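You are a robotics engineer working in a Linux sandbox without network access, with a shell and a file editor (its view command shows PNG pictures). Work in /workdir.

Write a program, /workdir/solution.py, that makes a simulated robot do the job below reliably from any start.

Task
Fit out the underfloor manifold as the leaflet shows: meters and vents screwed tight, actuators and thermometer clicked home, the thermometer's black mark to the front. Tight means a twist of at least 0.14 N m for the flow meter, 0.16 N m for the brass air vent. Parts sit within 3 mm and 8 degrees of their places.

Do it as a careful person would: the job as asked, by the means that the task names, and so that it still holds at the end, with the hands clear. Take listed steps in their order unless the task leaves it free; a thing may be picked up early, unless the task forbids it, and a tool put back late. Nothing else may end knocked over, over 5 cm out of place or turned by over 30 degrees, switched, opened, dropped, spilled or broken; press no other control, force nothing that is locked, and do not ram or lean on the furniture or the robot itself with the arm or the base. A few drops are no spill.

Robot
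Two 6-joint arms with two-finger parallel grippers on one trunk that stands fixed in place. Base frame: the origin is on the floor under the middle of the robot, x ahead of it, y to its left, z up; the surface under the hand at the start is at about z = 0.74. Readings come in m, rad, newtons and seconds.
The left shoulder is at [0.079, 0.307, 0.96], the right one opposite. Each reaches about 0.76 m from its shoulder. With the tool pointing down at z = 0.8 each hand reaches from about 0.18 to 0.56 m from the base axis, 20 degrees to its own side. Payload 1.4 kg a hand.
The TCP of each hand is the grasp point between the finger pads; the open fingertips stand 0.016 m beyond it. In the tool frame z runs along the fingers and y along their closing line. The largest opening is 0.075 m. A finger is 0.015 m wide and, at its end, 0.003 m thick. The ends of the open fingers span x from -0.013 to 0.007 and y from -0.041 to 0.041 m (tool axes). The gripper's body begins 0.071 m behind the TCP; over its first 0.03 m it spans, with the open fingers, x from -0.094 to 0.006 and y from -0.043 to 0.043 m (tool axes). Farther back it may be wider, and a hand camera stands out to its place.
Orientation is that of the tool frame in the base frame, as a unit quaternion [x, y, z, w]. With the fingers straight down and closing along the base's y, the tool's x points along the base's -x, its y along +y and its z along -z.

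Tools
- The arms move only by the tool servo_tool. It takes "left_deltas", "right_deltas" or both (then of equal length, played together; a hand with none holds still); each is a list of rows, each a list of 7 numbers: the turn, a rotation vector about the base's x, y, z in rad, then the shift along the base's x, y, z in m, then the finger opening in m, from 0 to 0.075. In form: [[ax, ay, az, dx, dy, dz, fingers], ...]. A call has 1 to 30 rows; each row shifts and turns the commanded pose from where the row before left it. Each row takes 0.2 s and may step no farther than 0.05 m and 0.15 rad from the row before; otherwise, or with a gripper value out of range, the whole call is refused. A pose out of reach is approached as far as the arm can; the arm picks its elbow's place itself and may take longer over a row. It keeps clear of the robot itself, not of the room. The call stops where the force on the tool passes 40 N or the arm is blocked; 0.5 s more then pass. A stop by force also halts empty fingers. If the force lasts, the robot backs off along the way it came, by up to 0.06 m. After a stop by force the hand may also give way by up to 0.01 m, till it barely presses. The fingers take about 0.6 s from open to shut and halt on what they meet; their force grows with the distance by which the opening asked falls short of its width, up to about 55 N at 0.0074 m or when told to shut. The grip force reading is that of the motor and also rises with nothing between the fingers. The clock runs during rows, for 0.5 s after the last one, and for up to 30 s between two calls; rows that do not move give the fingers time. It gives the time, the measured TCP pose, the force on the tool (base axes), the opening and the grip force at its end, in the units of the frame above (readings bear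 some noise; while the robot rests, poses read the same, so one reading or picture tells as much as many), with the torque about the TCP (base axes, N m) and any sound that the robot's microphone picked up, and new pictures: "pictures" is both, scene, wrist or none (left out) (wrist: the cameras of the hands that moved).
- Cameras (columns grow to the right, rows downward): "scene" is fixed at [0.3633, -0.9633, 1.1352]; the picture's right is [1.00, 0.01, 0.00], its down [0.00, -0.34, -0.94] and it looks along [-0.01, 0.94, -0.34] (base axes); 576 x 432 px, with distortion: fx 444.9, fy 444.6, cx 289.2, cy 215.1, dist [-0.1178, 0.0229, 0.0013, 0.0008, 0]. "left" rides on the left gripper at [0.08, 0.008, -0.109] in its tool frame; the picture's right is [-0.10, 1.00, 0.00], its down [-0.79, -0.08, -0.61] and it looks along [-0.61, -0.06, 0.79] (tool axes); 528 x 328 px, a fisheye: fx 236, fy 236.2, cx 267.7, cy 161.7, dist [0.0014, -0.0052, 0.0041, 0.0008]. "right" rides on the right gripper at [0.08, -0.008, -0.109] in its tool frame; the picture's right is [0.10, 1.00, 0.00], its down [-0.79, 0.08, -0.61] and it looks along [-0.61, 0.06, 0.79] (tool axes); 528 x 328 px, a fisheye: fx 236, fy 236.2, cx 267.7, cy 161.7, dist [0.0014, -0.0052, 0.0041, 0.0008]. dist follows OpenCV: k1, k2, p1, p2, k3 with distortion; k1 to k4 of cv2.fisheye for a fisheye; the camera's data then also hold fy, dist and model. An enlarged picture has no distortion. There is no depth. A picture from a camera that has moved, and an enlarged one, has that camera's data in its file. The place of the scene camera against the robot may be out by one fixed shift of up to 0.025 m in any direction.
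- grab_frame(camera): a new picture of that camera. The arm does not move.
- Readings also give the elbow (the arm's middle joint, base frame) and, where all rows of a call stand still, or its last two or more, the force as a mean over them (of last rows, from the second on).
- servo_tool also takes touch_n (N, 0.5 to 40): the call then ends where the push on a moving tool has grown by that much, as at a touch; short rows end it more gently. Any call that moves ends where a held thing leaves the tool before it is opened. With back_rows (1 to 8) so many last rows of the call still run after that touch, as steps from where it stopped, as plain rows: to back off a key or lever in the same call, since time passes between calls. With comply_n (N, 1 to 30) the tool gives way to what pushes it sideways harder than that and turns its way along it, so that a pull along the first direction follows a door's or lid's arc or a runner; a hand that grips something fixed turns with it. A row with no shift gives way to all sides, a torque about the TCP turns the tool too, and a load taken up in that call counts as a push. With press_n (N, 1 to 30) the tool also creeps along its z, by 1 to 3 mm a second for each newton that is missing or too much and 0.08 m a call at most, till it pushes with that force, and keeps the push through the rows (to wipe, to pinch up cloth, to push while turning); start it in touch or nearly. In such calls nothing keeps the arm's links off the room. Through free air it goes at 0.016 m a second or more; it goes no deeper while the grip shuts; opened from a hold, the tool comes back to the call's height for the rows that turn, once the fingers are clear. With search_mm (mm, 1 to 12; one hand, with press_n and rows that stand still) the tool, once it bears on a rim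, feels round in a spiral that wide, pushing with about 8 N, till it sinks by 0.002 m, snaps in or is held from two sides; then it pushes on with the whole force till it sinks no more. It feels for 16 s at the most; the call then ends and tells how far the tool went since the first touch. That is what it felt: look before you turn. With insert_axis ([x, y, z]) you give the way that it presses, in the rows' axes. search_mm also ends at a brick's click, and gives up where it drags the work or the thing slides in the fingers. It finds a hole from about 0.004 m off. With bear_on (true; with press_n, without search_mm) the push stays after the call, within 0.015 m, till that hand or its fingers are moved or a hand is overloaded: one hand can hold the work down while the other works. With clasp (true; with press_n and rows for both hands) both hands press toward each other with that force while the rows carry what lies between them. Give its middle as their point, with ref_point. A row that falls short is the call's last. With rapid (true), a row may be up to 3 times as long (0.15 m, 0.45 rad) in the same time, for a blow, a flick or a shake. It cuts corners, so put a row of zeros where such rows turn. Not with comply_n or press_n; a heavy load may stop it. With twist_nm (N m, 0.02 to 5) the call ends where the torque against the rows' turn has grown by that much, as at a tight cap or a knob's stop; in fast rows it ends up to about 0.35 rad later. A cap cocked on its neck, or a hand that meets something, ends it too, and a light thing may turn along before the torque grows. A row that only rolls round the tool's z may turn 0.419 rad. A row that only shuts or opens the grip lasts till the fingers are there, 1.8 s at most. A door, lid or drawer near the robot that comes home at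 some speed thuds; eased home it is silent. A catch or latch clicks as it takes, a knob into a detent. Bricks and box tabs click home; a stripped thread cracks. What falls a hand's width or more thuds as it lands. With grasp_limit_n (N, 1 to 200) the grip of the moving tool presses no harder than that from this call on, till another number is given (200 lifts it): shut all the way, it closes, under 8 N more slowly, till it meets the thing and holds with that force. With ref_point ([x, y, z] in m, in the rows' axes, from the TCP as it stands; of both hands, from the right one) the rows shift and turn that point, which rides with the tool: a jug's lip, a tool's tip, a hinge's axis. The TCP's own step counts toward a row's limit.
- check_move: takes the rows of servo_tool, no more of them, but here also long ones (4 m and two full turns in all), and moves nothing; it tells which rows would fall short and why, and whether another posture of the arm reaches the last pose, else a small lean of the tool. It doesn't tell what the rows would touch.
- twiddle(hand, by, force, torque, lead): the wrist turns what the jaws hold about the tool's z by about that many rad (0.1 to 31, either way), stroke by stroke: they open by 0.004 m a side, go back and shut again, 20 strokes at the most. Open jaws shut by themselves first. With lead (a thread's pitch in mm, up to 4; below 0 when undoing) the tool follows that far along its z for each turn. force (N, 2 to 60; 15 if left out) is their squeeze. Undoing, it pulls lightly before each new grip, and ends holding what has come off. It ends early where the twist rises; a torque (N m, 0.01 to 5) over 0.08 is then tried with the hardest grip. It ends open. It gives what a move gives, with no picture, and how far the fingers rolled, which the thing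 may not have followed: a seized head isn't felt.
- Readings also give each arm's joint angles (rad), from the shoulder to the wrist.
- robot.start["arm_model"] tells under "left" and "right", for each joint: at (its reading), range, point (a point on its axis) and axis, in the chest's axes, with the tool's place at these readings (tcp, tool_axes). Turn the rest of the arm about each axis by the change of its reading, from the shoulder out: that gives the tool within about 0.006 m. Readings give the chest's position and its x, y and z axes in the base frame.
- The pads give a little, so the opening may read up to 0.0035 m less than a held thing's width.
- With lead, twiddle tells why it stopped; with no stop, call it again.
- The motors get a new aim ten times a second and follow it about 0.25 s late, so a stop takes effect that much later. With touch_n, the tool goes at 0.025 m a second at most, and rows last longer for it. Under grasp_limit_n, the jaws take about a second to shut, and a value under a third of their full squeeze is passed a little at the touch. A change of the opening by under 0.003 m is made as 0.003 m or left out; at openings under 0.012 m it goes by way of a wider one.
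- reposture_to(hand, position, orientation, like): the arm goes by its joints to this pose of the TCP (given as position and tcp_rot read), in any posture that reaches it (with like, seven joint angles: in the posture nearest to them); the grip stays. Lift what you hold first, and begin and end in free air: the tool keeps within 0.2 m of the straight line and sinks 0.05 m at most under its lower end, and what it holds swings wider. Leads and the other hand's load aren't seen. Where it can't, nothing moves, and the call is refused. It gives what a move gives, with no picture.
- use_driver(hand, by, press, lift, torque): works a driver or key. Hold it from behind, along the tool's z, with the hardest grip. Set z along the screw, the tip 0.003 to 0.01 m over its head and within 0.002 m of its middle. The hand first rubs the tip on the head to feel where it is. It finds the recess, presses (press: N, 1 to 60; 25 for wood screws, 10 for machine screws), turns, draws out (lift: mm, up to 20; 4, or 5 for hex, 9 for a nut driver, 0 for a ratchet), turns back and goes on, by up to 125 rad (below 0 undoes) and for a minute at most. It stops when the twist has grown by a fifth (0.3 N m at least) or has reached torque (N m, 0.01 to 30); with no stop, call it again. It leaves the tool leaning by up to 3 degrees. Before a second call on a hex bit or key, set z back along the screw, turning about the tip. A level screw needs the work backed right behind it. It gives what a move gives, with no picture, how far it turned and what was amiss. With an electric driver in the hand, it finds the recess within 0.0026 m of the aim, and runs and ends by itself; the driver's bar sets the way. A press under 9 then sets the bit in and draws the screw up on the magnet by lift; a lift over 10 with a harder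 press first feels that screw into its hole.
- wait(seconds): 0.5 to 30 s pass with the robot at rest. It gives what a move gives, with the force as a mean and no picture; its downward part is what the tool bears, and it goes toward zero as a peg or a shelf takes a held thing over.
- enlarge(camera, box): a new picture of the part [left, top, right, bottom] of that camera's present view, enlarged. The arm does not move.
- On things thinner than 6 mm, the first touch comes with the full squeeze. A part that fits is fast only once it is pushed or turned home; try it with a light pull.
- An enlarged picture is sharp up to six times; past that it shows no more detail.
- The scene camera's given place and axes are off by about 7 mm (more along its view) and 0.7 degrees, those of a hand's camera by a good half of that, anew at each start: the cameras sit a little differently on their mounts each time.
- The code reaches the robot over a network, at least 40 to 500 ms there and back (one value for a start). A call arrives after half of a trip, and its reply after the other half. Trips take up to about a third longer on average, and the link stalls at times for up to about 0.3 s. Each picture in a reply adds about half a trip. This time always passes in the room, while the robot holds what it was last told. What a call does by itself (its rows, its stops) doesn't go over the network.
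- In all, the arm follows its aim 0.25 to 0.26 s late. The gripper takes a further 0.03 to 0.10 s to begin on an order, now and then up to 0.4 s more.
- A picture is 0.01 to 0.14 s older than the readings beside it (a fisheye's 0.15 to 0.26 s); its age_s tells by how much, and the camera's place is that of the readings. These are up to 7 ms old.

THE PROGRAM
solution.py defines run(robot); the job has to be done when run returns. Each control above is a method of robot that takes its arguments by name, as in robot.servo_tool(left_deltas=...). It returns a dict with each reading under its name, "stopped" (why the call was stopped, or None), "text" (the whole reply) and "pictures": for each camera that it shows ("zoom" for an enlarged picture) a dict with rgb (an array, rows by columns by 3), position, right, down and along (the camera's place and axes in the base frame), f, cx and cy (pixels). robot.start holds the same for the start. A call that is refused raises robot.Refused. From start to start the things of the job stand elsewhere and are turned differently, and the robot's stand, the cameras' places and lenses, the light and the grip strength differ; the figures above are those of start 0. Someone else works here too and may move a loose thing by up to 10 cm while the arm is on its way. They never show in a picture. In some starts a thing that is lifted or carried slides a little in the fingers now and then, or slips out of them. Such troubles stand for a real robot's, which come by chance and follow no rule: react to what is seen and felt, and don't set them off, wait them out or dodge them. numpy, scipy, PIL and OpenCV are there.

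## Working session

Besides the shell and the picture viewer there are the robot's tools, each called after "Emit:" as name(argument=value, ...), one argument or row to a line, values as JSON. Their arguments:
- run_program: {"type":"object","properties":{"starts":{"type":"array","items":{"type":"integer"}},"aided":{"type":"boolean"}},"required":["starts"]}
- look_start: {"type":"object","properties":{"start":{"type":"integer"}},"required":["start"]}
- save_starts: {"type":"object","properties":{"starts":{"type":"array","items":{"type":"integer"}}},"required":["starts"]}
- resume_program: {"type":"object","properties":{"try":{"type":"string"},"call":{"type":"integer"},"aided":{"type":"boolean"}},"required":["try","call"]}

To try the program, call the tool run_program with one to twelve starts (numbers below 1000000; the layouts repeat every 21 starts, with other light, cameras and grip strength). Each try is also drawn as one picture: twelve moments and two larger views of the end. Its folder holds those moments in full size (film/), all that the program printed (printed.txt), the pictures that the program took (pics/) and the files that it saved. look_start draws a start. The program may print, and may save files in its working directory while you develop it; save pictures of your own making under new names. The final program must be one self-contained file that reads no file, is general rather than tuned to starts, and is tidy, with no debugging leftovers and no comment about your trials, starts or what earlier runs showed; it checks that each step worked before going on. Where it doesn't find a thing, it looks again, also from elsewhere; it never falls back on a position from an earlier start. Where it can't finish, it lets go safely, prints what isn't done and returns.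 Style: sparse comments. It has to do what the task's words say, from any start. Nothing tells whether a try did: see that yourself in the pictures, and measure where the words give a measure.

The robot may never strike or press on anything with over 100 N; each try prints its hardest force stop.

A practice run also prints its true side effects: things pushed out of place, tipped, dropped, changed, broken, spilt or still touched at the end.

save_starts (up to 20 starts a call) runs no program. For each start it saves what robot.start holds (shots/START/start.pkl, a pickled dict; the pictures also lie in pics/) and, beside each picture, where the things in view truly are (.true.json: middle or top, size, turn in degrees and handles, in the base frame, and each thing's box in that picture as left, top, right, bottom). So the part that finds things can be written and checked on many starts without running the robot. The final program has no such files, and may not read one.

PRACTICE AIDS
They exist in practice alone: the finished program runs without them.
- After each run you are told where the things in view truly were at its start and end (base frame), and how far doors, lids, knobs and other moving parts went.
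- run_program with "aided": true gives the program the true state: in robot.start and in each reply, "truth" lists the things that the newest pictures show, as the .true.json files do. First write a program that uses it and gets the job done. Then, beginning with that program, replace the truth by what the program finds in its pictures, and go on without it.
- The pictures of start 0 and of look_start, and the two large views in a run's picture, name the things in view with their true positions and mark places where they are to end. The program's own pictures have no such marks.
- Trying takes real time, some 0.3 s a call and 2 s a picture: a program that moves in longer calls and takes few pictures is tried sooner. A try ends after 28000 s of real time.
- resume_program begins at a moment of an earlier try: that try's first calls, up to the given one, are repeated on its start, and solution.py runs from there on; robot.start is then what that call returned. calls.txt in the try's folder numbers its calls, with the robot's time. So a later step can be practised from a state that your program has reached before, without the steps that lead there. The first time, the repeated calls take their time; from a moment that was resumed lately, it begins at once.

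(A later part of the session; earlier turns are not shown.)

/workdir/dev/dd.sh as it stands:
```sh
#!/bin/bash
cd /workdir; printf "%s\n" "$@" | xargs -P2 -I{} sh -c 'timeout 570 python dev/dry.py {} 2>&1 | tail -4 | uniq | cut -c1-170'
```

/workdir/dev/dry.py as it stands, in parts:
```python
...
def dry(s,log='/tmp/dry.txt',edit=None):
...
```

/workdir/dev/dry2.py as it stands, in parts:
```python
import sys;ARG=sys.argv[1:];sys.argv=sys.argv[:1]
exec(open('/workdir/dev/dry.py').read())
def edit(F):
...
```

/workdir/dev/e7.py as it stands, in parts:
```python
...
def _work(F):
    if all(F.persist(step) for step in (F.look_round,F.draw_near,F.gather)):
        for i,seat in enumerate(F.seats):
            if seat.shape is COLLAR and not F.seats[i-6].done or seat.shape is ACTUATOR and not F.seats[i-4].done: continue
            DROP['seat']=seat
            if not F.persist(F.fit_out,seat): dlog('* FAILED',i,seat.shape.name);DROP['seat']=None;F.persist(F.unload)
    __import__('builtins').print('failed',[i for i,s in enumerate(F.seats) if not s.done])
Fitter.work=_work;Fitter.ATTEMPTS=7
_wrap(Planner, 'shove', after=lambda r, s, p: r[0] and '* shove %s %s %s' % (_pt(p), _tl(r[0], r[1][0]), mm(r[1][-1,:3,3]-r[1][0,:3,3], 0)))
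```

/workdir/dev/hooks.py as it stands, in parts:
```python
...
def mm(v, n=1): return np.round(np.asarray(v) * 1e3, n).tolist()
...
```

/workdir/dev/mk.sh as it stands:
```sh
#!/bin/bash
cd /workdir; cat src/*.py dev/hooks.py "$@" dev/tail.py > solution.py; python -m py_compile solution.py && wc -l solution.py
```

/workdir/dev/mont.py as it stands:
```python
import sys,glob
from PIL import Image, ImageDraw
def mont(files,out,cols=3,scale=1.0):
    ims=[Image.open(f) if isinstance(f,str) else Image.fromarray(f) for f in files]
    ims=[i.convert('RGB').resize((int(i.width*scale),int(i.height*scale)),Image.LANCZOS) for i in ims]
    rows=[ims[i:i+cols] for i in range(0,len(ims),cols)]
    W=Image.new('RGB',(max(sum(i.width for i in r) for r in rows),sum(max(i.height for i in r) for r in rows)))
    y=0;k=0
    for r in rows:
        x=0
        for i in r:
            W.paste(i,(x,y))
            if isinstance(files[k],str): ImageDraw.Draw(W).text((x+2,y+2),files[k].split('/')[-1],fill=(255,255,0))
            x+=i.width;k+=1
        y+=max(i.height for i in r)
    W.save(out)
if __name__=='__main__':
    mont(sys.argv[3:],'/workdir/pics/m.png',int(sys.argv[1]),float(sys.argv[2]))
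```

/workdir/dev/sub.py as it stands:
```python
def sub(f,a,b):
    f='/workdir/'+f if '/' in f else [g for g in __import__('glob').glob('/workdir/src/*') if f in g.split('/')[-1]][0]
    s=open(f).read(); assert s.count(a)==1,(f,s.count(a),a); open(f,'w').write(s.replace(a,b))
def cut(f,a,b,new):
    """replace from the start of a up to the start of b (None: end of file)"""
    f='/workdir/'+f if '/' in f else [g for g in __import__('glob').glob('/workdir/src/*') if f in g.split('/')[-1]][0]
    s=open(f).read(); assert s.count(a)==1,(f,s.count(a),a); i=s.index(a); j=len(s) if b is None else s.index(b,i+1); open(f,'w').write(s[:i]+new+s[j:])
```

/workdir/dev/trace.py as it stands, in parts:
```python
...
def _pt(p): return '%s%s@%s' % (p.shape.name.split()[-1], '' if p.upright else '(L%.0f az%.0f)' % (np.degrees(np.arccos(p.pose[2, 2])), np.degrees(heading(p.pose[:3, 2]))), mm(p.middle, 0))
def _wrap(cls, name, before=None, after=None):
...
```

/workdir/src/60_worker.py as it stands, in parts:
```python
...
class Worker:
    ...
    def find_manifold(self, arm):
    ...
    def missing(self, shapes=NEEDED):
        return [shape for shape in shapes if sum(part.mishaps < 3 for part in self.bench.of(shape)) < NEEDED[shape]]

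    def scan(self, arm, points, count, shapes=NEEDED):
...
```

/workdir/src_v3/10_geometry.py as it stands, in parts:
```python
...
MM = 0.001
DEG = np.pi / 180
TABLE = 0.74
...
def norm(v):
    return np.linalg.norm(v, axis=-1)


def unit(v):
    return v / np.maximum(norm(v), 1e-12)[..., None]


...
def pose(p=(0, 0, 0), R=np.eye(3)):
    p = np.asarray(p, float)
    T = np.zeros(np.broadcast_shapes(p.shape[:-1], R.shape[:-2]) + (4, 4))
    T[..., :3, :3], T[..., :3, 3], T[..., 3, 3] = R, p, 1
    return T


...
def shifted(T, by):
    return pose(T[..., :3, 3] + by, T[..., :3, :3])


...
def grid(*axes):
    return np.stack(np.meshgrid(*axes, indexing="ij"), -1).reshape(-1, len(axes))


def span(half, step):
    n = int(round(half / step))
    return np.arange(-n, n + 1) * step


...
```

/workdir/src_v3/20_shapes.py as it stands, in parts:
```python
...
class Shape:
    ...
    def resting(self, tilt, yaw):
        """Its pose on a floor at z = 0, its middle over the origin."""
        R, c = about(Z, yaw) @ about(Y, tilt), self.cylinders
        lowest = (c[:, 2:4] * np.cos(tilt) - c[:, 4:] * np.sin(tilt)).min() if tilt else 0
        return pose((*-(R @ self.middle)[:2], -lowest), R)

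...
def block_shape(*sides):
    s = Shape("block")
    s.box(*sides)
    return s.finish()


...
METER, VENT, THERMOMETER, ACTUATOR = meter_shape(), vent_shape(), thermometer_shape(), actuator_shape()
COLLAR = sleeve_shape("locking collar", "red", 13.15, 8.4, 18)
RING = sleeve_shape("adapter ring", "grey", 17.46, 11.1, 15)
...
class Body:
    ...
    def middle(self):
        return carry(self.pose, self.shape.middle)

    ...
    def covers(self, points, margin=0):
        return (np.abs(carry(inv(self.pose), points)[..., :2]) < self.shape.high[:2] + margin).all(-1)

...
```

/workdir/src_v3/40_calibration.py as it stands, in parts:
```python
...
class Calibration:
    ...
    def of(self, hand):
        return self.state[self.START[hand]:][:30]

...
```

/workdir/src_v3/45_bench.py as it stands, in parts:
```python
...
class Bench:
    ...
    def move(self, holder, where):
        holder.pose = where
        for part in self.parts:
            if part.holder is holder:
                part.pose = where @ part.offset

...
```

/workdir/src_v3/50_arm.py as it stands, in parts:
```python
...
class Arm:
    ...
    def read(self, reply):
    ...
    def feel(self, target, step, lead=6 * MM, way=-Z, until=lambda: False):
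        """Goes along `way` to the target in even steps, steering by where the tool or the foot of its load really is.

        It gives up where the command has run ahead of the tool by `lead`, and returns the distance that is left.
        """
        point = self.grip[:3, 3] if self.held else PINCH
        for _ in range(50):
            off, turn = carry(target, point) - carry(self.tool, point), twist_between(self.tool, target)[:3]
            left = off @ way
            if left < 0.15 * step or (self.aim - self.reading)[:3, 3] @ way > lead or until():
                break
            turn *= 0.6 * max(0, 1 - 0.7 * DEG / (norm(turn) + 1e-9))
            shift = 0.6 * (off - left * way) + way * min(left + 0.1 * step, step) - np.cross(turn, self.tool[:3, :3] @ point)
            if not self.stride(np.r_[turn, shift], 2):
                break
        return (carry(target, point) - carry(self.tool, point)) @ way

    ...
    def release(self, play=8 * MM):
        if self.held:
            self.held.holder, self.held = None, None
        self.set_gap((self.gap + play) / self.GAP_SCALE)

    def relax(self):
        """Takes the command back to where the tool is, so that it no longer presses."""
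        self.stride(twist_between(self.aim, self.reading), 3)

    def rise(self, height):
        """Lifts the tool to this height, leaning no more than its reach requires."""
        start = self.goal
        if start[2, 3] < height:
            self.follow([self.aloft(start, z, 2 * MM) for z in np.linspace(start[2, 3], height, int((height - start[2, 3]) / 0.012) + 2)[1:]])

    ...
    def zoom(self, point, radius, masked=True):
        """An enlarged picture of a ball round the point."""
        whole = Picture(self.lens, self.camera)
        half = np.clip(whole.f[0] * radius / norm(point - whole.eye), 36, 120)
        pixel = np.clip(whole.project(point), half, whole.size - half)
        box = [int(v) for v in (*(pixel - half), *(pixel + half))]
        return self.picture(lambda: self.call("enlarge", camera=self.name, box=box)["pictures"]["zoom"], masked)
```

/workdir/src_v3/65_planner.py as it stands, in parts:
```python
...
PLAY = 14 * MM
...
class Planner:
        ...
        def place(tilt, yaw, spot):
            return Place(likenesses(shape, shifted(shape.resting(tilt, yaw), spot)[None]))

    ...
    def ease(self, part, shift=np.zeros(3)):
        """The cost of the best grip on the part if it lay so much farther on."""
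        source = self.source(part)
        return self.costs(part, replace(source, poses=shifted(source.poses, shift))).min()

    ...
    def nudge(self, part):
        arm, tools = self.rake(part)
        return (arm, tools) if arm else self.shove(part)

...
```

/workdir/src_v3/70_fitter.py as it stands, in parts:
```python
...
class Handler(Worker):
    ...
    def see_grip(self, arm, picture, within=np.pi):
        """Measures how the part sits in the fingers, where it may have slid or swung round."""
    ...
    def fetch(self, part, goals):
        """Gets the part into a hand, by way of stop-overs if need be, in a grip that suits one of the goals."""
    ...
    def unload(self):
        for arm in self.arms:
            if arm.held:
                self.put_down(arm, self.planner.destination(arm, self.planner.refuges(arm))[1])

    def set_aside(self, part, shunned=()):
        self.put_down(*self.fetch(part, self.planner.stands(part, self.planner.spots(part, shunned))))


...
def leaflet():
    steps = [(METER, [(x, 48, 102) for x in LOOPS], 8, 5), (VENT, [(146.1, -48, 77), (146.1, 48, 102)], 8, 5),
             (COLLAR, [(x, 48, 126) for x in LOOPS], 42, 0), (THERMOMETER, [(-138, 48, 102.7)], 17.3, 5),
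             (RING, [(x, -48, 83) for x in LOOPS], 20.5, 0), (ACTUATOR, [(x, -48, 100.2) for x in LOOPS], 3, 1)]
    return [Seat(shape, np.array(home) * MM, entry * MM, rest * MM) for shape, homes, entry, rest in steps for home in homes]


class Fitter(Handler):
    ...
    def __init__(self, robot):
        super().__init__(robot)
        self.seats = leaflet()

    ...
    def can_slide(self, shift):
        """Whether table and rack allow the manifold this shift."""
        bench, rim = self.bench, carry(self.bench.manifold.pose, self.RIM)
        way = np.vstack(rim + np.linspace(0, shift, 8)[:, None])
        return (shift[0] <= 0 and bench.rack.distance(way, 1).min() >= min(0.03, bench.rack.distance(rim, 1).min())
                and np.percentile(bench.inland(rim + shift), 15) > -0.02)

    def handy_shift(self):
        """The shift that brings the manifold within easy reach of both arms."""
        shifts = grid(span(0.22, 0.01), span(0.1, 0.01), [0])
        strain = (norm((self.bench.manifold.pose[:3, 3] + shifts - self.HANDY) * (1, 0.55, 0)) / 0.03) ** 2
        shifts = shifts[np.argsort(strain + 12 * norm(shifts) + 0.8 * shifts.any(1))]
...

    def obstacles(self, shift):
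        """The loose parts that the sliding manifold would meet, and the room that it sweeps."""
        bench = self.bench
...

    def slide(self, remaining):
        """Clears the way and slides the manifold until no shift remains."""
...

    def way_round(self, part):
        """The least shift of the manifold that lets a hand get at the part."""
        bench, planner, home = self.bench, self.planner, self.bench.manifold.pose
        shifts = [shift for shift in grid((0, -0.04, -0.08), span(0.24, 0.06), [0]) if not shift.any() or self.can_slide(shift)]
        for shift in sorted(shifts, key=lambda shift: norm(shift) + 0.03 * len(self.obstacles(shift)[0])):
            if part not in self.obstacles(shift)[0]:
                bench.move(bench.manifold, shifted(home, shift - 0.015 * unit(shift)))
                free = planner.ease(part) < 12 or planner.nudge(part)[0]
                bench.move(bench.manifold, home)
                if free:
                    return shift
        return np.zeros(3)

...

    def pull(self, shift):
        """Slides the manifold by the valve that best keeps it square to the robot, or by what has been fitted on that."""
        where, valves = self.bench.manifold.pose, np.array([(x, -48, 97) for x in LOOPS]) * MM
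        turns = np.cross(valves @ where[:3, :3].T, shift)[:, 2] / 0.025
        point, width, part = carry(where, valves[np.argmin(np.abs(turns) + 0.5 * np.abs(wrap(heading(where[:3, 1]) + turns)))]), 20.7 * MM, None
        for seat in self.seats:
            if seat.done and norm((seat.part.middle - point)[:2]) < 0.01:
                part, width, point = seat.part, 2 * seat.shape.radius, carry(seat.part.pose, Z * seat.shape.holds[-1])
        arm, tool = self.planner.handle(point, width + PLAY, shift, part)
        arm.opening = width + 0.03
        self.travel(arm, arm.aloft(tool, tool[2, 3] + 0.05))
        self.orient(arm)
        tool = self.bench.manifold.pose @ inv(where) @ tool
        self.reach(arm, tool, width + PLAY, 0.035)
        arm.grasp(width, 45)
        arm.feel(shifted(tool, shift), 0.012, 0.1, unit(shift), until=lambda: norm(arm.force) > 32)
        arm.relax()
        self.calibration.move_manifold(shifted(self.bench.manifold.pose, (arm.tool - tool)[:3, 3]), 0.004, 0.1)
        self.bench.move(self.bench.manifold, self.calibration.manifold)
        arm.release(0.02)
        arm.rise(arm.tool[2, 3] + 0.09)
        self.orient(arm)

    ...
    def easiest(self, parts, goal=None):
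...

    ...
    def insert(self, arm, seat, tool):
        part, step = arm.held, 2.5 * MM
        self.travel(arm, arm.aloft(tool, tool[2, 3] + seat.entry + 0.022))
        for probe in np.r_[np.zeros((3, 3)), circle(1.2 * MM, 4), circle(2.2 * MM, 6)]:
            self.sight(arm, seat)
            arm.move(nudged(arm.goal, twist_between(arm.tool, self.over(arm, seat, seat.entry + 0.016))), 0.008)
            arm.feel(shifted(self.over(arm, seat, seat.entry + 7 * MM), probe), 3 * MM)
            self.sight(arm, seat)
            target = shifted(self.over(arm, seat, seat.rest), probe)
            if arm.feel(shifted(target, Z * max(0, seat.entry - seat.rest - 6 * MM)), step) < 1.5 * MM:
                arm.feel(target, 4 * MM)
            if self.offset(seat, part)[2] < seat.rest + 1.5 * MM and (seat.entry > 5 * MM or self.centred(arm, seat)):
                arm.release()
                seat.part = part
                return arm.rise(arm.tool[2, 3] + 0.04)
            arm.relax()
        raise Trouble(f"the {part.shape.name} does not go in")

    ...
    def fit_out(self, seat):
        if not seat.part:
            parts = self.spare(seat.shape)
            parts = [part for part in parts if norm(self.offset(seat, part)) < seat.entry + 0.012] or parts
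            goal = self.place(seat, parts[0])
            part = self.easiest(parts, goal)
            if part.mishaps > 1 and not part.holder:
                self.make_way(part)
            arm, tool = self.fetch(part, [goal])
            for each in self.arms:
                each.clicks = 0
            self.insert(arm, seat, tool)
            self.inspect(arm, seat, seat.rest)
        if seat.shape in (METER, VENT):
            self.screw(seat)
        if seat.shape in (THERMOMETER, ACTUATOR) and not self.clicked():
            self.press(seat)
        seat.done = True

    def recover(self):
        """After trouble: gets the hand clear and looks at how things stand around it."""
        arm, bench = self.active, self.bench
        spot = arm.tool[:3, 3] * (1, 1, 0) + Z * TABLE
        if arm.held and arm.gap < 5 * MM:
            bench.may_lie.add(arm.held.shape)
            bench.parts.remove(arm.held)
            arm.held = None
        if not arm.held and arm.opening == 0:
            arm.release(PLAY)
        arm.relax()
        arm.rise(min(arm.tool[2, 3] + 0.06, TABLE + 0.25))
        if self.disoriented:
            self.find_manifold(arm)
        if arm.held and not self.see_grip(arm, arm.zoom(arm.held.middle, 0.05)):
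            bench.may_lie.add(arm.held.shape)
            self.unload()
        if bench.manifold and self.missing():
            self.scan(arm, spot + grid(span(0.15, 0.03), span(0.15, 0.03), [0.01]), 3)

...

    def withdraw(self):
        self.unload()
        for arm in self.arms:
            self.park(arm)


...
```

```bash
cd /workdir && python - <<'E'
exec(open('dev/sub.py').read())
cut('70_','    def way_round','    def pull','''    def accessible(self, part):
        return self.planner.ease(part) < 12 or self.planner.nudge(part)[0]

    def blocker(self, part):
        """A loose part that keeps the hands away from this one."""
        bench, everything = self.bench, self.bench.parts
        near = sorted((p for p in bench.loose if 0 < norm(p.middle - part.middle) < 0.25), key=lambda p: norm(p.middle - part.middle))
        for count, neighbour in enumerate(near[:4], 1):
            bench.parts = [p for p in everything if p not in near[:count]]
            free = self.accessible(part)
            bench.parts = everything
            if free:
                return neighbour

    def way_round(self, part):
        """The least shift of the manifold that lets a hand get at the part."""
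        bench, home = self.bench, self.bench.manifold.pose
        shifts = [shift for shift in grid((0, -0.04, -0.08), span(0.24, 0.06), [0]) if shift.any() and self.can_slide(shift)]
        for shift in sorted(shifts, key=lambda shift: norm(shift) + 0.03 * len(self.obstacles(shift)[0])):
            if part not in self.obstacles(shift)[0]:
                bench.move(bench.manifold, shifted(home, shift - 0.015 * unit(shift)))
                free = self.accessible(part)
                bench.move(bench.manifold, home)
                if free:
                    return shift
        return np.zeros(3)

    def make_way(self, part):
        manifold = self.bench.manifold
        if neighbour := self.blocker(part):
            self.set_aside(neighbour, [Body(block_shape(-200, 200, -150, 150, -50, 50), pose(part.middle))])
        elif manifold.covers(part.middle, 0.2) and not manifold.covers(part.middle):
            target = manifold.pose[:3, 3] + self.way_round(part)
            self.slide(lambda: target - manifold.pose[:3, 3])

''')
sub('70_','''            goal = self.place(seat, parts[0])
            part = self.easiest(parts, goal)
            if part.mishaps > 1 and not part.holder:
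                self.make_way(part)
            arm, tool = self.fetch(part, [goal])
''','''            part = self.easiest(parts, self.place(seat, parts[0]))
            if part.holder not in self.arms:
                self.unload()
            if part.mishaps and not part.holder and not self.accessible(part):
                self.make_way(part)
            arm, tool = self.fetch(part, [self.place(seat, part)])
''')
cut('70_','    def recover','    def withdraw','''    def back_off(self):
        arm, bench = self.active, self.bench
        if arm.held and arm.gap < 5 * MM:
            bench.may_lie.add(arm.held.shape)
            bench.parts.remove(arm.held)
            arm.held = None
        if not arm.held and arm.opening == 0:
            arm.release(PLAY)
        arm.relax()
        arm.rise(min(arm.tool[2, 3] + 0.06, TABLE + 0.25))

    def look_again(self):
        arm, bench = self.active, self.bench
        spot = arm.tool[:3, 3] * (1, 1, 0) + Z * TABLE
        if self.disoriented:
            self.find_manifold(arm)
        if arm.held and not self.see_grip(arm, arm.zoom(arm.held.middle, 0.05)):
            bench.may_lie.add(arm.held.shape)
            self.unload()
        if bench.manifold and self.missing():
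            self.scan(arm, spot + grid(span(0.15, 0.03), span(0.15, 0.03), [0.01]), 3)

    def persist(self, step, *arguments):
        """Tries the step until it works. After trouble, it first gets the hand clear and looks at how things stand."""
        self.planner.failures = []
        for attempt in range(self.ATTEMPTS):
            try:
                if self.troubled:
                    self.back_off()
                if attempt:
                    self.look_again()
                step(*arguments)
                self.troubled = False
                break
            except (Trouble, ValueError, IndexError) as trouble:
                print(f"Setback: {trouble}.")
                self.troubled = True
                self.planner.failures.append(self.active.tool)
        return not self.troubled

    def work(self):
        if self.persist(self.look_round):
            self.persist(self.draw_near)
            self.persist(self.gather)
            for seat in self.seats:
                if norm(self.handy_shift()) > 0.06:
                    self.persist(self.draw_near)
                if not self.persist(self.fit_out, seat):
                    break

''')
sub('70_','self.seats = leaflet()','self.seats, self.troubled = leaflet(), False')
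sub('70_','''        part, step = arm.held, 2.5 * MM
''','''        part, step = arm.held, 2.5 * MM
        slack = (6 if part.shape in (COLLAR, RING) else 1.5) * MM  # a sleeve slides down the last bit by itself
''')
sub('70_','''[2] < seat.rest + 1.5 * MM and (seat.entry''','''[2] < seat.rest + slack and (seat.entry''')
sub('50_','''        It gives up where the command has run ahead of the tool by `lead`, and returns the distance that is left.
''','''        It gives up where the command has run ahead of the tool by `lead`, or by a little more while nothing is felt,
        and returns the distance that is left.
''')
sub('50_','''            left = off @ way
            if left < 0.15 * step or (self.aim - self.reading)[:3, 3] @ way > lead or until():''','''            left, ahead = off @ way, (self.aim - self.reading)[:3, 3] @ way
            if left < 0.15 * step or ahead > lead + 2.5 * MM * (self.force @ way > -4) or until():''')
E
grep -n "recover\|way_round\|make_way" dev/*.py | cut -c1-170; cat dev/dry.py | cut -c1-260
```

```text
dev/cases.py:7:            sh=F.way_round(part);print('   way',mm(sh,0),len(F.obstacles(sh)[0]));F.bench.move(F.bench.manifold,shifted(F.bench.manifold.pose,sh))
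exec(open('/workdir/dev/off.py').read())
class Dry:
    class Refused(Exception): pass
    def __init__(s,F): s.F=F;s.aim={a.name:a.aim for a in F.arms};s.t=0;s.width=0;s.turned=0;s.mode=None;s.start=F.arms[0].robot.start
    def servo_tool(s,**k):
        DBG['calls']+=1
        a=s.F.arms['left_deltas' in k];n=a.name;rows=np.array(k[n+'_deltas']);assert len(rows)<=30 and norm(rows[:,:3]).max()<=.15 and norm(rows[:,3:6]).max()<=.05,rows
        for r in rows: s.aim[n]=nudged(s.aim[n],r[:6])
        s.t+=.2*len(rows)+.7;q,sp=inverse(a.base,s.aim[n]);g=rows[-1,6];r=dict(a.reply)
        if sp<0 or (q<JOINT_LOW).any() or (q>JOINT_HIGH).any(): dlog('* LIMIT',dg(q,0),mm(sp))
        if g==0 and s.mode=='screw': s.turned-=rows[:,2].sum()
        r.update({'time_s':s.t,'stopped':None,'text':'heard: snap' if s.mode=='press' else '',n+'_position':s.aim[n][:3,3],n+'_joint angles':[-a.side*q[0],q[1],0,q[2],q[3],a.side*q[4]+np.pi/2,-a.side*q[5]],
          n+'_finger_gap':g or s.width/1.043,n+'_torque':[0,0,.3 if s.turned>18 and g==0 else .03]});return r
    def pic(s,n):
        a=s.F.arms[n=='left'];C=s.aim[n]@a.mount;return dict(a.lens,position=C[:3,3],right=C[:3,0],down=C[:3,1],along=C[:3,2])
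    def grab_frame(s,camera): DBG['calls']+=1;s.t+=.4;return dict(text='',pictures={camera:s.pic(camera)})
    def enlarge(s,camera,box): DBG['calls']+=1;s.t+=.4;return dict(text='',pictures=dict(zoom=s.pic(camera)))
search=fit=lambda body,*a,**k:Fit(body.pose,.7,200,np.zeros((6,6)),np.zeros(6))
tint_scores=lambda b,p,o,poses,g:np.ones(poses.shape[:-2])
suspects=lambda *a:[]
Bench.chart=lambda *a:None
def _mode(name):
    f=getattr(Fitter,name)
    def g(s,seat):
        R=s.arms[0].robot;R.mode,R.turned=name,0
        try: return f(s,seat)
        finally: R.mode=None
    setattr(Fitter,name,g)
_mode('screw');_mode('press')
_g=Arm.grasp
Arm.grasp=lambda a,w,*f:(setattr(a.robot,'width',w),_g(a,w,*f))[1]
def dry(s,log='/tmp/dry.txt',edit=None):
    F=world(s);R=Dry(F);b=F.bench;rng=np.random.default_rng(s);DBG['log']=log;open(log,'w');DBG['calls']=0
    for sh in (ACTUATOR,COLLAR,RING):
        while len(b.of(sh))<4:
            p=np.array([rng.uniform(.35,.69),rng.uniform(-.4,-.15),TABLE])
            if b.elbow_room(p[None])[0]>.05: b.parts.append(Body(sh,shifted(sh.resting(93*DEG*(sh is ACTUATOR and rng.random()<.6),rng.uniform(0,7)),p)))
    for a in F.arms: a.robot=R
    if edit: edit(F)
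    t=time.time();F.work();F.persist(F.withdraw)
    print(s,'done',sum(x.done for x in F.seats),'sim %.0f calls %d cpu %.0f'%(R.t,DBG['calls'],time.time()-t),{k:open(log).read().count(k) for k in('put_down','TROUBLE','LIMIT')});return F
if __name__=='__main__':
    for s in sys.argv[1:]: dry(int(s),'/tmp/dry%s.txt'%s)
```

```bash
cd /workdir && cat > /tmp/t5.py <<'E'
__name__='x';exec(open('/workdir/dev/dry.py').read())
def edit(F):
    b=F.bench;r=max(b.of(RING),key=lambda p:p.middle[0]);r.pose=shifted(r.pose,X*.01)
    for p,(x,y,t,a) in zip(b.of(ACTUATOR),((.651,-.275,93,174),(.484,-.269,93,-53),(.465,-.19,0,0),(.574,-.193,0,0))): p.pose=shifted(ACTUATOR.resting(t*DEG,a*DEG),(x,y,TABLE))
dry(14,'/tmp/dry14.txt',edit)
E
(timeout 570 python /tmp/t5.py 2>&1 | tail -5) & dev/dd.sh 9; wait; grep -A14 TROUBLE /tmp/dry14.txt | grep "\*" | cut -c1-150; grep "\* " /tmp/dry14.txt | grep -A8 TROUBLE | cut -c1-150
```

```text
9 done 19 sim 1964 calls 1366 cpu 66 {'put_down': 8, 'TROUBLE': 0, 'LIMIT': 0}
14 done 19 sim 1894 calls 1312 cpu 70 {'put_down': 6, 'TROUBLE': 0, 'LIMIT': 0}
```

```bash
cd /workdir && grep "ring@\[7" /tmp/dry14.txt | cut -c1-200; sed -i 's/X\*.01)/X*.012-Y*.012)/' /tmp/t5.py;  timeout 570 python /tmp/t5.py 2>&1 | tail -5;  grep "\* " /tmp/dry14.txt | grep -A8 "TROUBLE\|ring@\[7" | cut -c1-150
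```

```text
[20] * stock collar@[336,155,749] collar@[332,-32,749] collar@[392,82,749] collar@[402,-42,749] ring@[746,-251,747] ring@[690,-175,747] ring@[391,-233,747] ring@[474,-369,747] actuator(L93 az174)@[651
[1095] * take ring@[723.0, -196.0, 748.0] r [717.0, -198.0, 758.0] az 20 lean 45 room 7
Setback: there is no way to get at the adapter ring.
14 done 19 sim 1902 calls 1314 cpu 71 {'put_down': 6, 'TROUBLE': 1, 'LIMIT': 0}
[20] * stock collar@[336,155,749] collar@[332,-32,749] collar@[392,82,749] collar@[402,-42,749] ring@[748,-263,747] ring@[690,-175,747] ring@[391,-233
[23] * take collar@[336.0, 155.0, 749.0] l [334.0, 156.0, 762.0] az -24 lean 7 room 94
[32] * put_down l [279.0, 539.0, 761.0] az 45 lean 8 room 101 -> collar@[280.0, 540.0, 749.0]
[47] * take collar@[392.0, 82.0, 749.0] r [392.0, 80.0, 762.0] az 92 lean 7 room 21
[56] * put_down r [353.0, -359.0, 761.0] az -15 lean 8 room 89 -> collar@[355.0, -360.0, 749.0]
[70] * take collar@[332.0, -32.0, 749.0] r [330.0, -34.0, 762.0] az 45 lean 7 room 99
[79] * put_down r [323.0, -464.0, 761.0] az -30 lean 8 room 94 -> collar@[325.0, -465.0, 749.0]
[93] * take collar@[402.0, -42.0, 749.0] r [402.0, -44.0, 762.0] az 88 lean 7 room 82
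[102] * put_down r [413.0, -315.0, 761.0] az -0 lean 8 room 106 -> collar@[415.0, -315.0, 749.0]
--
[1077] * TROUBLE there is no way to get at the adapter ring
[1079] * rake ring@[748.0, -263.0, 747.0] right [[785.0, -261.0, 746.0], [615.0, -270.0, 746.0]] lean [51.0, 20.0] roll +1
[1082] * take actuator(L93 az174)@[651.0, -275.0, 761.0] r [643.0, -274.0, 765.0] az -6 lean 33 room 45
[1091] * put_down r [280.0, -44.0, 780.0] az 105 lean -40 room 19 -> actuator@[280.0, -45.0, 771.0]
[1102] * rake ring@[748.0, -263.0, 748.0] right [[785.0, -261.0, 746.0], [615.0, -270.0, 746.0]] lean [51.0, 20.0] roll +1
[1122] * take ring@[578.0, -272.0, 748.0] r [575.0, -272.0, 761.0] az 5 lean 15 room 38
[1131] * insert adapter ring r [382.0, -29.0, 844.0] az 46 lean 15 room 84
[1151] * DONE adapter ring [82.0, -48.0] t=1680 cpu=60
[1155] * take actuator@[278.0, -37.0, 766.0] l [277.0, -33.0, 770.0] az -75 lean 15 room 112
[1164] * insert actuator l [379.0, 140.0, 870.0] az -29 lean 15 room 86
[1176] * centred True
[1179] * press
[1191] * pressed twist 59.8
```

```bash
cd /workdir && python - <<'E'
exec(open('dev/sub.py').read())
sub('dev/e7.py','''            DROP['seat']=seat
''','''            DROP['seat']=None
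            if norm(F.handy_shift())>.06: F.persist(F.draw_near)
            DROP['seat']=seat
''')
open('dev/e7.py','a').write('''
_wrap(Fitter, 'way_round', after=lambda r, s, p: '* way_round %s %s' % (_pt(p), mm(r, 0)))
_wrap(Fitter, 'blocker', after=lambda r, s, p: '* blocker %s %s' % (_pt(p), r and _pt(r)))
''')
E
rm -rf src_v3; cp -r src src_v3; dev/mk.sh dev/trace.py dev/e7.py; rm -f runs/0{18,19,20}_*/log.pkl; cat dev/dr.py | head -30
```

```text
2426 solution.py
import sys,re,json,numpy as np
for s in sys.argv[2:]:
    print('==',s);cur=[];n=0
    for l in open('/workdir/runs/%s_start%s/dev.txt'%(sys.argv[1],s)):
        m=re.match(r'\[(\d+)\] \* (DROP|TRUTH|FAILED|TROUBLE|DONE|shove|rake) (.*)',l)
        if not m: continue
        c,k,t=m.groups();t=t.replace('.0','').replace(', ',',')
        for w in ('the ','flow meter','locking collar','adapter ring','air vent','actuator','thermometer','there is '): t=t.replace(w,'') if k=='TROUBLE' else t
        n+=k=='DROP'
        if k in('DONE','FAILED'):
            if k=='FAILED' or sum(x[1]=='TROUBLE' for x in cur)>2:
                out=[]
                for x in cur:
                    if out and out[-1][1:3]==list(x[1:]): out[-1][3]+=1
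                    else: out.append([*x,1])
                print(k,t[:16],'<-','; '.join('%s %s%s%s'%(c,'' if k=='TROUBLE' else k+' ',t.strip()[:75],' x%d'%n if n>1 else '') for c,k,t,n in out))
            cur=[]
        elif 'slipped' not in t: cur.append((c,k,t))
    print('drops',n)
```

Emit:
run_program(
  starts=[2,6,8,10],
  aided=true,
)

```text
start 2: the program ran to its end; ended at 5281 s after 3470 calls; force stops 0; side effects: ufh meter0 on the floor; ufh vent1 was dropped, not set down; ufh head2 was dropped, not set down; ufh meter2 was dropped, not set down; ufh meter0 was dropped, not set down; ufh head1 was dropped, not set down; picture: runs/023_start2/film.png
truly, at the start (base frame, m): underfloor manifold middle [0.572, 0.009, 0.8], turned -91.0 degrees; red locking collar middle [0.346, -0.181, 0.749], turned 156.0 degrees; red locking collar middle [0.343, 0.079, 0.749], turned -13.0 degrees; red locking collar middle [0.356, -0.064, 0.749], turned 64.0 degrees; grey adapter ring middle [0.586, -0.414, 0.747], turned 112.0 degrees; grey adapter ring middle [0.414, -0.119, 0.747], turned 101.0 degrees; grey adapter ring middle [0.407, 0.056, 0.747], turned 130.0 degrees; grey adapter ring middle [0.414, -0.479, 0.747], turned 92.0 degrees; flow meter middle [0.409, 0.416, 0.787], turned -96.0 degrees; flow meter middle [0.468, 0.41, 0.787], turned -96.0 degrees; flow meter middle [0.403, 0.361, 0.787], turned -96.0 degrees; flow meter middle [0.463, 0.355, 0.787], turned -96.0 degrees; brass air vent middle [0.403, 0.303, 0.784], turned -96.0 degrees; brass air vent middle [0.472, 0.296, 0.784], turned -96.0 degrees; dial thermometer middle [0.545, 0.367, 0.761], turned -96.0 degrees; white actuator middle [0.569, -0.271,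 0.759], turned 82.0 degrees
truly, at the end (base frame, m): underfloor manifold middle [0.44, 0.029, 0.8], turned -81.0 degrees; red locking collar middle [0.483, 0.064, 0.875], turned 74.0 degrees; red locking collar middle [0.492, -0.435, 0.749], turned 111.0 degrees; red locking collar middle [0.475, 0.118, 0.875], turned -128.0 degrees; red locking collar middle [0.416, -0.389, 0.749], turned 5.0 degrees; grey adapter ring middle [0.379, 0.102, 0.83], turned -178.0 degrees; grey adapter ring middle [0.388, 0.048, 0.83], turned 82.0 degrees; grey adapter ring middle [0.489, -0.131, 0.765], turned 112.0 degrees; grey adapter ring middle [0.524, -0.117, 0.775], turned -31.0 degrees; flow meter middle [0.474, 0.118, 0.875], turned -125.0 degrees; flow meter middle [0.417, 0.329, 0.773], turned 64.0 degrees; flow meter middle [0.483, 0.063, 0.875], turned 164.0 degrees; brass air vent middle [0.415, -0.123, 0.847], turned 174.0 degrees; brass air vent middle [0.51, -0.108, 0.872], turned 146.0 degrees; dial thermometer middle [0.465, 0.173, 0.859], turned -81.0 degrees; white actuator middle [0.388, 0.048, 0.864], turned -100.0 degrees
failed [2, 3, 8, 9, 13, 14, 17, 18]

start 6: the program ran to its end; ended at 7420 s after 5216 calls; force stops 0; side effects: ufh meter3 was dropped, not set down; ufh meter1 was dropped, not set down; ufh head3 was dropped, not set down; ufh vent1 was dropped, not set down; ufh head1 was dropped, not set down; picture: runs/023_start6/film.png
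truly, at the start (base frame, m): underfloor manifold middle [0.455, 0.118, 0.8], turned -91.0 degrees; red locking collar middle [0.267, 0.138, 0.749], turned -32.0 degrees; red locking collar middle [0.591, 0.139, 0.749], turned 144.0 degrees; red locking collar middle [0.249, -0.053, 0.749], turned -68.0 degrees; red locking collar middle [0.3, -0.109, 0.749], turned 95.0 degrees; grey adapter ring middle [0.224, 0.052, 0.747], turned -116.0 degrees; grey adapter ring middle [0.294, -0.17, 0.747], turned 125.0 degrees; grey adapter ring middle [0.656, -0.353, 0.747], turned -72.0 degrees; flow meter middle [0.342, 0.518, 0.787], turned -77.0 degrees; flow meter middle [0.4, 0.531, 0.787], turned -77.0 degrees; flow meter middle [0.354, 0.464, 0.787], turned -77.0 degrees; flow meter middle [0.412, 0.477, 0.787], turned -77.0 degrees; brass air vent middle [0.371, 0.408, 0.784], turned -77.0 degrees; brass air vent middle [0.44, 0.424, 0.784], turned -77.0 degrees; dial thermometer middle [0.486, 0.514, 0.761], turned -77.0 degrees; white actuator middle [0.443, -0.154, 0.765], turned -96.0 degrees
truly, at the end (base frame, m): underfloor manifold middle [0.426, 0.07, 0.8], turned -91.0 degrees; red locking collar middle [0.476, 0.151, 0.875], turned 25.0 degrees; red locking collar middle [0.475, 0.096, 0.875], turned -179.0 degrees; red locking collar middle [0.461, -0.005, 0.773], turned 116.0 degrees; red locking collar middle [0.473, 0.041, 0.875], turned 176.0 degrees; grey adapter ring middle [0.306, -0.011, 0.757], turned -91.0 degrees; grey adapter ring middle [0.379, 0.154, 0.83], turned 137.0 degrees; grey adapter ring middle [0.452, 0.054, 0.765], turned -174.0 degrees; grey adapter ring middle [0.378, 0.098, 0.83], turned -2.0 degrees; flow meter middle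 [0.476, 0.151, 0.875], turned -133.0 degrees; flow meter middle [0.49, 0.389, 0.761], turned -104.0 degrees; flow meter middle [0.474, 0.096, 0.875], turned -137.0 degrees; flow meter middle [0.473, 0.041, 0.875], turned -27.0 degrees; brass air vent middle [0.375, -0.075, 0.847], turned -137.0 degrees; brass air vent middle [0.471, -0.077, 0.872], turned -141.0 degrees; dial thermometer middle [0.412, 0.363, 0.76], turned 138.0 degrees
failed [3, 9, 10, 13, 14, 17, 18]

start 8: the program ran to its end; ended at 3049 s after 2346 calls; force stops 0; side effects: none; picture: runs/023_start8/film.png
truly, at the start (base frame, m): underfloor manifold middle [0.549, 0.058, 0.8], turned -96.0 degrees; red locking collar middle [0.309, -0.099, 0.749], turned -92.0 degrees; red locking collar middle [0.312, 0.075, 0.749], turned -153.0 degrees; red locking collar middle [0.382, -0.368, 0.749], turned 180.0 degrees; red locking collar middle [0.498, -0.2, 0.749], turned -162.0 degrees; grey adapter ring middle [0.358, -0.316, 0.747], turned -97.0 degrees; grey adapter ring middle [0.618, -0.38, 0.747], turned -57.0 degrees; grey adapter ring middle [0.667, -0.277, 0.747], turned 37.0 degrees; grey adapter ring middle [0.474, -0.354, 0.747], turned -24.0 degrees; flow meter middle [0.444, 0.443, 0.787], turned -81.0 degrees; flow meter middle [0.503, 0.452, 0.787], turned -81.0 degrees; flow meter middle [0.453, 0.389, 0.787], turned -81.0 degrees; flow meter middle [0.512, 0.398, 0.787], turned -81.0 degrees; brass air vent middle [0.467, 0.332, 0.784], turned -81.0 degrees; brass air vent middle [0.536, 0.343, 0.784], turned -81.0 degrees; dial thermometer middle [0.588, 0.43, 0.761], turned -81.0 degrees
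truly, at the end (base frame, m): underfloor manifold middle [0.361, 0.044, 0.8], turned -92.0 degrees; red locking collar middle [0.405, -0.04, 0.875], turned 131.0 degrees; red locking collar middle [0.411, 0.125, 0.875], turned -94.0 degrees; red locking collar middle [0.41, 0.069, 0.875], turned -123.0 degrees; red locking collar middle [0.408, 0.014, 0.875], turned 44.0 degrees; grey adapter ring middle [0.316, 0.128, 0.83], turned -90.0 degrees; grey adapter ring middle [0.311, 0.018, 0.83], turned -175.0 degrees; grey adapter ring middle [0.313, 0.072, 0.83], turned 93.0 degrees; grey adapter ring middle [0.309, -0.038, 0.83], turned -69.0 degrees; flow meter middle [0.411, 0.124, 0.875], turned -103.0 degrees; flow meter middle [0.408, 0.014, 0.875], turned -146.0 degrees; flow meter middle [0.41, 0.069, 0.875], turned -119.0 degrees; flow meter middle [0.406, -0.04, 0.875], turned -47.0 degrees; brass air vent middle [0.308, -0.101, 0.847], turned -146.0 degrees; brass air vent middle [0.404, -0.104, 0.872], turned 30.0 degrees; dial thermometer middle [0.573, 0.436, 0.774], turned -17.0 degrees
failed [10]

start 10: the program ran to its end; ended at 5119 s after 3562 calls; force stops 0; side effects: ufh meter1 was dropped, not set down; ufh vent1 was dropped, not set down; ufh head0 was dropped, not set down; ufh meter3 was dropped, not set down; picture: runs/023_start10/film.png
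truly, at the start (base frame, m): underfloor manifold middle [0.484, -0.044, 0.8], turned -77.0 degrees; red locking collar middle [0.303, 0.16, 0.749], turned -121.0 degrees; red locking collar middle [0.298, 0.009, 0.749], turned 110.0 degrees; red locking collar middle [0.306, -0.246, 0.749], turned 115.0 degrees; red locking collar middle [0.358, -0.536, 0.749], turned 41.0 degrees; grey adapter ring middle [0.476, -0.434, 0.747], turned 51.0 degrees; grey adapter ring middle [0.54, -0.564, 0.747], turned 7.0 degrees; grey adapter ring middle [0.377, -0.407, 0.747], turned 152.0 degrees; grey adapter ring middle [0.305, -0.155, 0.747], turned -98.0 degrees; flow meter middle [0.403, 0.375, 0.787], turned -85.0 degrees; flow meter middle [0.462, 0.381, 0.787], turned -85.0 degrees; flow meter middle [0.408, 0.321, 0.787], turned -85.0 degrees; flow meter middle [0.467, 0.326, 0.787], turned -85.0 degrees; brass air vent middle [0.418, 0.263, 0.784], turned -85.0 degrees; brass air vent middle [0.488, 0.27, 0.784], turned -85.0 degrees; dial thermometer middle [0.545, 0.354, 0.761], turned -85.0 degrees
truly, at the end (base frame, m): underfloor manifold middle [0.403, -0.072, 0.8], turned -79.0 degrees; red locking collar middle [0.434, 0.018, 0.875], turned -55.0 degrees; red locking collar middle [0.455, -0.089, 0.875], turned -172.0 degrees; red locking collar middle [0.445, -0.035, 0.875], turned 128.0 degrees; red locking collar middle [0.465, -0.144, 0.875], turned -134.0 degrees; grey adapter ring middle [0.35, -0.055, 0.83], turned 121.0 degrees; grey adapter ring middle [0.361, -0.109, 0.83], turned 124.0 degrees; grey adapter ring middle [0.481, -0.212, 0.765], turned -178.0 degrees; grey adapter ring middle [0.339, 0.0, 0.83], turned 160.0 degrees; flow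 meter middle [0.434, 0.018, 0.875], turned -94.0 degrees; flow meter middle [0.455, -0.09, 0.875], turned 163.0 degrees; flow meter middle [0.444, -0.036, 0.875], turned -155.0 degrees; flow meter middle [0.466, -0.143, 0.875], turned -122.0 degrees; brass air vent middle [0.384, -0.224, 0.847], turned -140.0 degrees; brass air vent middle [0.427, -0.235, 0.773], turned 64.0 degrees; dial thermometer middle [0.423, 0.073, 0.859], turned -79.0 degrees
failed [5, 14, 18]
```

```bash
cd /workdir; python dev/dr.py 023 2 6 8 10 | cut -c1-700; grep -h "way_round\|blocker" runs/023_*/dev.txt | sed 's/\.0\([],]\)/\1/g; s/, /,/g' | cut -d' ' -f3- | uniq | awk '!s[$0]++' | head -40
```

```text
== 2
FAILED 2 flow meter <- 545 shove meter(L97 az-78)@[630,162,751] l [645,162,770] az 90 lean 0 room 23 [-60,0,; 564 has moved; 567 no way to get at; 569 shove meter(L97 az-23)@[587,142,750] l [582,117,769] az 85 lean 16 room 15 [0,90,; 591 is hard to get at; 593 no way to get at; 595 shove meter(L97 az-10)@[593,222,750] l [580,195,767] az 80 lean 32 room 29 [23,55 x2; 611 is not where it was; 632 sits awkwardly in fingers; 637 DROP flow meter row 2 of 14 at [584,379,818]; 639 TRUTH [[643,407,751],[413,321,773],[544,368,761]]
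FAILED 3 flow meter <- 644 no way to get at; 672 DROP flow meter row 5 of 25 at [551,491,805]; 674 TRUTH [[591,462,751],[413,321,773],[544,368,761]]; 718 is not where it was; 799 no way to get at x4
DONE thermometer [-13 <- 1447 DROP thermometer row 3 of 12 at [516,246,882]; 1449 TRUTH [[541,287,775]]; 1572 manifold is not where it was; 1611 is not where it was; 1667 does not sit right
FAILED 13 adapter ring <- 1893 no way to get at; 1908 shove ring(L95 az-81)@[384,-102,776] r [372,-73,793] az -43 lean 62 room 20 [0,-9; 1913 is not where it was; 1935 no way to get at x5
FAILED 14 adapter ring <- 2288 no way to get at x7
drops 13
== 6
FAILED 3 flow meter <- 968 no  is to be found x7
DONE locking collar [ <- 1951 DROP locking collar row 5 of 16 at [540,-107,897]; 1953 TRUTH [[461,-5,773],[534,-159,753]]; 2042 no way to get at x3
FAILED 10 thermometer <- 2209 DROP thermometer row 5 of 14 at [512,304,891]; 2211 TRUTH [[504,329,760]]; 2397 no  is to be found; 2419 rake thermometer(L180 az26)@[684,24,757] left [[704,15,764],[585,68,764]] lean [; 2429 is not where it was; 2616 no  is to be found x2; 2844 shove thermometer(L90 az38)@[336,135,778] r [339,165,801] az 90 lean 0 room 15 [-; 2848 is not where it was; 2915 does not sit right
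FAILED 13 adapter ring <- 3095 DROP adapter ring row 5 of 10 at [377,40,893]; 3097 TRUTH [[306,-11,757],[452,54,765]]; 3147 no way to get at x6
FAILED 14 adapter ring <- 3985 no way to get at x7
drops 14
== 8
DONE air vent [146,48 <- 923 rake vent(L90 az-39)@[708,152,755] left [[750,143,761],[701,154,761]] lean [45,3; 942 has moved; 960 sits awkwardly in fingers; 965 DROP air vent row 5 of 20 at [661,330,849]; 967 TRUTH [[715,311,755]]; 976 rake vent(L90 az-33)@[715,308,755] left [[755,308,761],[675,307,761]] lean [41,2; 977 left arm was held up on its way; 980 rake vent(L90 az-33)@[715,308,755] left [[755,308,761],[675,307,761]] lean [41,2 x2; 997 has moved; 1000 shove vent(L90 az-79)@[658,320,755] l [663,349,775] az -55 lean 16 room 11 [-57,-; 1034 sits awkwardly in fingers
FAILED 10 thermometer <- 1557 DROP thermometer row 1 of 13 at [567,343,840]; 1559 TRUTH [[590,422,779]]; 1584 fingers did not close on part as expected x3
drops 18
== 10
DONE flow meter [28,4 <- 408 shove meter(L97 az-165)@[690,45,750] l [689,31,766] az -120 lean 0 room 9 [-34,83; 428 is not where it was; 436 rake meter(L96 az-120)@[657,111,751] left [[681,103,754],[576,136,754]] lean [29; 453 has moved; 470 sits awkwardly in fingers; 475 DROP flow meter row 4 of 21 at [583,262,847]; 477 TRUTH [[600,186,751],[716,-8,751],[545,354,761]]; 486 shove meter(L98 az-89)@[599,186,751] l [613,174,769] az 85 lean 16 room 31 [-55,2
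DONE flow meter [82,4 <- 636 no way to get at; 638 rake meter(L97 az-90)@[714,-9,750] left [[738,-20,754],[584,53,754]] lean [62,20; 654 DROP adapter ring row 4 of 22 at [333,-209,859]; 656 TRUTH [[476,-434,747],[540,-564,747],[377,-407,747],[319,-165,747]]; 670 rake meter(L97 az-90)@[714,-9,750] left [[738,-20,754],[584,53,754]] lean [62,20 x2; 809 has moved; 812 rake meter(L97 az-109)@[680,7,751] right [[713,23,754],[596,-34,754]] lean [53,2; 831 has moved; 834 rake meter(L97 az-101)@[622,-13,750] right [[647,-0,754],[567,-41,754]] lean [32; 854 has moved; 857 shove meter(L98 az-49)@[548,-34,751] l [540,-42,766] az -90 lean 45 room 23 [34,8; 877 shove meter(L97 az-25)@[584,36,750] l [551,2
FAILED 5 air vent <- 1216 DROP air vent row 6 of 10 at [474,-206,899]; 1218 TRUTH [[427,-234,773]]; 1228 no way to get at x6
DONE thermometer [-13 <- 1900 DROP thermometer row 2 of 13 at [529,238,841]; 1902 TRUTH [[558,301,782]]; 1934 no way to get at x3; 2140 does not sit right
FAILED 14 adapter ring <- 2461 is not where it was; 2590 no  is to be found x5; 3246 no way to get at
drops 17
blocker meter(L97 az-90)@[714,-9,750] None
way_round meter(L97 az-90)@[714,-9,750] [-40,-60,0]
blocker vent(L88 az156)@[425,-235,773] None
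blocker thermometer(L90 az-42)@[322,-25,778] None
blocker meter(L97 az152)@[412,322,770] None
way_round meter(L97 az152)@[412,322,770] [0,0,0]
blocker ring@[463,-81,766] None
blocker ring@[462,-87,766] None
blocker ring@[778,22,748] None
blocker ring@[778,23,748] None
blocker ring@[463,-79,766] None
blocker ring@[778,24,747] None
blocker ring@[778,22,747] None
blocker collar@[458,-6,767] None
blocker collar(L90 az16)@[531,-160,753] actuator(L92 az-141)@[508,-197,760]
blocker ring@[452,54,766] None
blocker ring@[451,53,765] None
blocker ring@[451,53,766] None
blocker ring@[452,53,765] None
blocker meter(L97 az-40)@[514,263,751] None
way_round meter(L97 az-40)@[514,263,751] [-80,0,0]
```

```bash
cd /workdir && for s in 2 6 8 10; do grep -A2 "TRUTH" runs/023_start$s/dev.txt | grep -B1 "scene#" | grep -v "^--" | paste - - | sed 's/\.0\([],]\)/\1/g; s/, /,/g' | grep -E "306,-11|490,389|504,329|590,422|481,-212|413,321|524,-117|489,-131" | awk -v s=$s '{print s,$1,$4,$NF}' | cut -c1-120; done; grep -E "hunt#.*(ring.*at \[(29|30|31).\.0, -?[0-9]{1,2}\.0|meter.*at \[(4[789]|50).\.0, (3[6-9]|4[01]).\.0)" runs/023_start6/dev.txt | head -20; grep -E "hunt#.*thermo.*at \[(4[89]|5[012]).\.0, (3[0-5]).\.0" runs/023_start6/dev.txt | head
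```

```text
2 [445] [[632,162,751],[413,321,773],[464,356,787],[545,367,761]] scene#170
2 [639] [[643,407,751],[413,321,773],[544,368,761]] scene#215
2 [674] [[591,462,751],[413,321,773],[544,368,761]] scene#225
6 [289] [[342,518,787],[490,389,761],[354,464,787],[412,477,787],[486,514,761]] scene#133
6 [412] [[490,389,761],[354,464,787],[611,214,751],[486,514,761]] scene#163
6 [557] [[490,389,761],[699,472,751],[486,514,761]] scene#198
6 [2211] [[504,329,760]] scene#868
6 [3097] [[306,-11,757],[452,54,765]] scene#1456
8 [1559] [[590,422,779]] scene#417
10 [2311] [[476,-434,747],[540,-564,747],[481,-212,765]] scene#805
10 [2394] [[517,-253,765],[481,-212,765]] scene#837
[638]    hunt#241 flow meter s=0.35 c=0.67 n=130 at [492.0, 361.0, 756.0] tilt 95
[1202]    hunt#481 flow meter s=0.40 c=0.73 n=121 at [493.0, 363.0, 754.0] tilt 95
[1287]    hunt#526 flow meter s=0.40 c=0.67 n=121 at [492.0, 363.0, 755.0] tilt 95
[1378]    hunt#575 flow meter s=0.39 c=0.67 n=120 at [492.0, 363.0, 754.0] tilt 95
[1461]    hunt#618 flow meter s=0.40 c=0.73 n=123 at [493.0, 363.0, 755.0] tilt 95
[2033]    hunt#806 flow meter s=0.40 c=0.73 n=125 at [492.0, 361.0, 756.0] tilt 95
[2334]    hunt#960 thermometer s=0.33 c=0.39 n=61 at [482.0, 401.0, 769.0] tilt 179
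[2341]    hunt#965 flow meter s=0.29 c=0.58 n=130 at [501.0, 360.0, 749.0] tilt 93
[2360]    hunt#982 flow meter s=0.39 c=0.73 n=122 at [493.0, 362.0, 755.0] tilt 95
[2574]    hunt#1148 thermometer s=0.20 c=1.00 n=122 at [470.0, 399.0, 758.0] tilt 90
[2580]    hunt#1152 flow meter s=0.38 c=0.73 n=121 at [493.0, 363.0, 754.0] tilt 94
[2596]    hunt#1166 thermometer s=0.25 c=0.61 n=274 at [470.0, 405.0, 742.0] tilt 51
[2761]    hunt#1295 flow meter s=0.36 c=0.73 n=126 at [491.0, 361.0, 756.0] tilt 95
[2766]    hunt#1300 thermometer s=0.25 c=0.60 n=78 at [498.0, 415.0, 767.0] tilt 180
[3125]    hunt#1475 adapter ring s=0.22 c=0.47 n=122 at [312.0, -9.0, 751.0] tilt 1
[3136]    hunt#1484 adapter ring s=0.23 c=0.76 n=102 at [315.0, -10.0, 756.0] tilt 89
[3205]    hunt#1541 adapter ring s=0.33 c=0.61 n=117 at [314.0, -17.0, 753.0] tilt 90
[3228]    hunt#1561 adapter ring s=0.31 c=0.74 n=121 at [300.0, 6.0, 758.0] tilt 90
[3245]    hunt#1575 adapter ring s=0.40 c=0.42 n=121 at [312.0, -9.0, 761.0] tilt 89
[3298]    hunt#1618 adapter ring s=0.24 c=0.81 n=104 at [315.0, -1.0, 736.0] tilt 1
[2395]    hunt#1010 thermometer s=0.24 c=0.53 n=147 at [511.0, 314.0, 778.0] tilt 179
[2402]    hunt#1014 thermometer s=0.25 c=0.65 n=146 at [517.0, 308.0, 772.0] tilt 179
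[2614]    hunt#1180 thermometer s=0.26 c=0.53 n=147 at [508.0, 317.0, 782.0] tilt 180
[2621]    hunt#1184 thermometer s=0.28 c=0.53 n=146 at [517.0, 308.0, 772.0] tilt 179
[2764]    hunt#1298 thermometer s=0.38 c=0.67 n=248 at [524.0, 304.0, 742.0] tilt 54
[2792]    hunt#1320 thermometer s=0.26 c=0.53 n=147 at [510.0, 316.0, 781.0] tilt 179
[2802]    hunt#1327 thermometer s=0.27 c=0.65 n=146 at [516.0, 308.0, 773.0] tilt 179
```

```bash
cd /workdir && D=runs/023_start; python - <<'E'
import sys;sys.path.insert(0,'dev')
from mont import mont
from PIL import Image
import numpy as np
L=[(2,170),(6,133),(6,868),(6,1456),(8,417),(10,837),(6,481),(6,1298),(6,1180),(6,1484),(6,1541),(6,1575)]
def c(f):
    i=Image.open(f);w,h=i.size;m=min(w,h);return np.array(i.crop(((w-m)//2,0,(w+m)//2,m)).resize((330,330)))
mont([c('runs/023_start%d/dbg/%04d.jpg'%x) for x in L],'pics/m.png',4)
E
```

```text
(no output)
```

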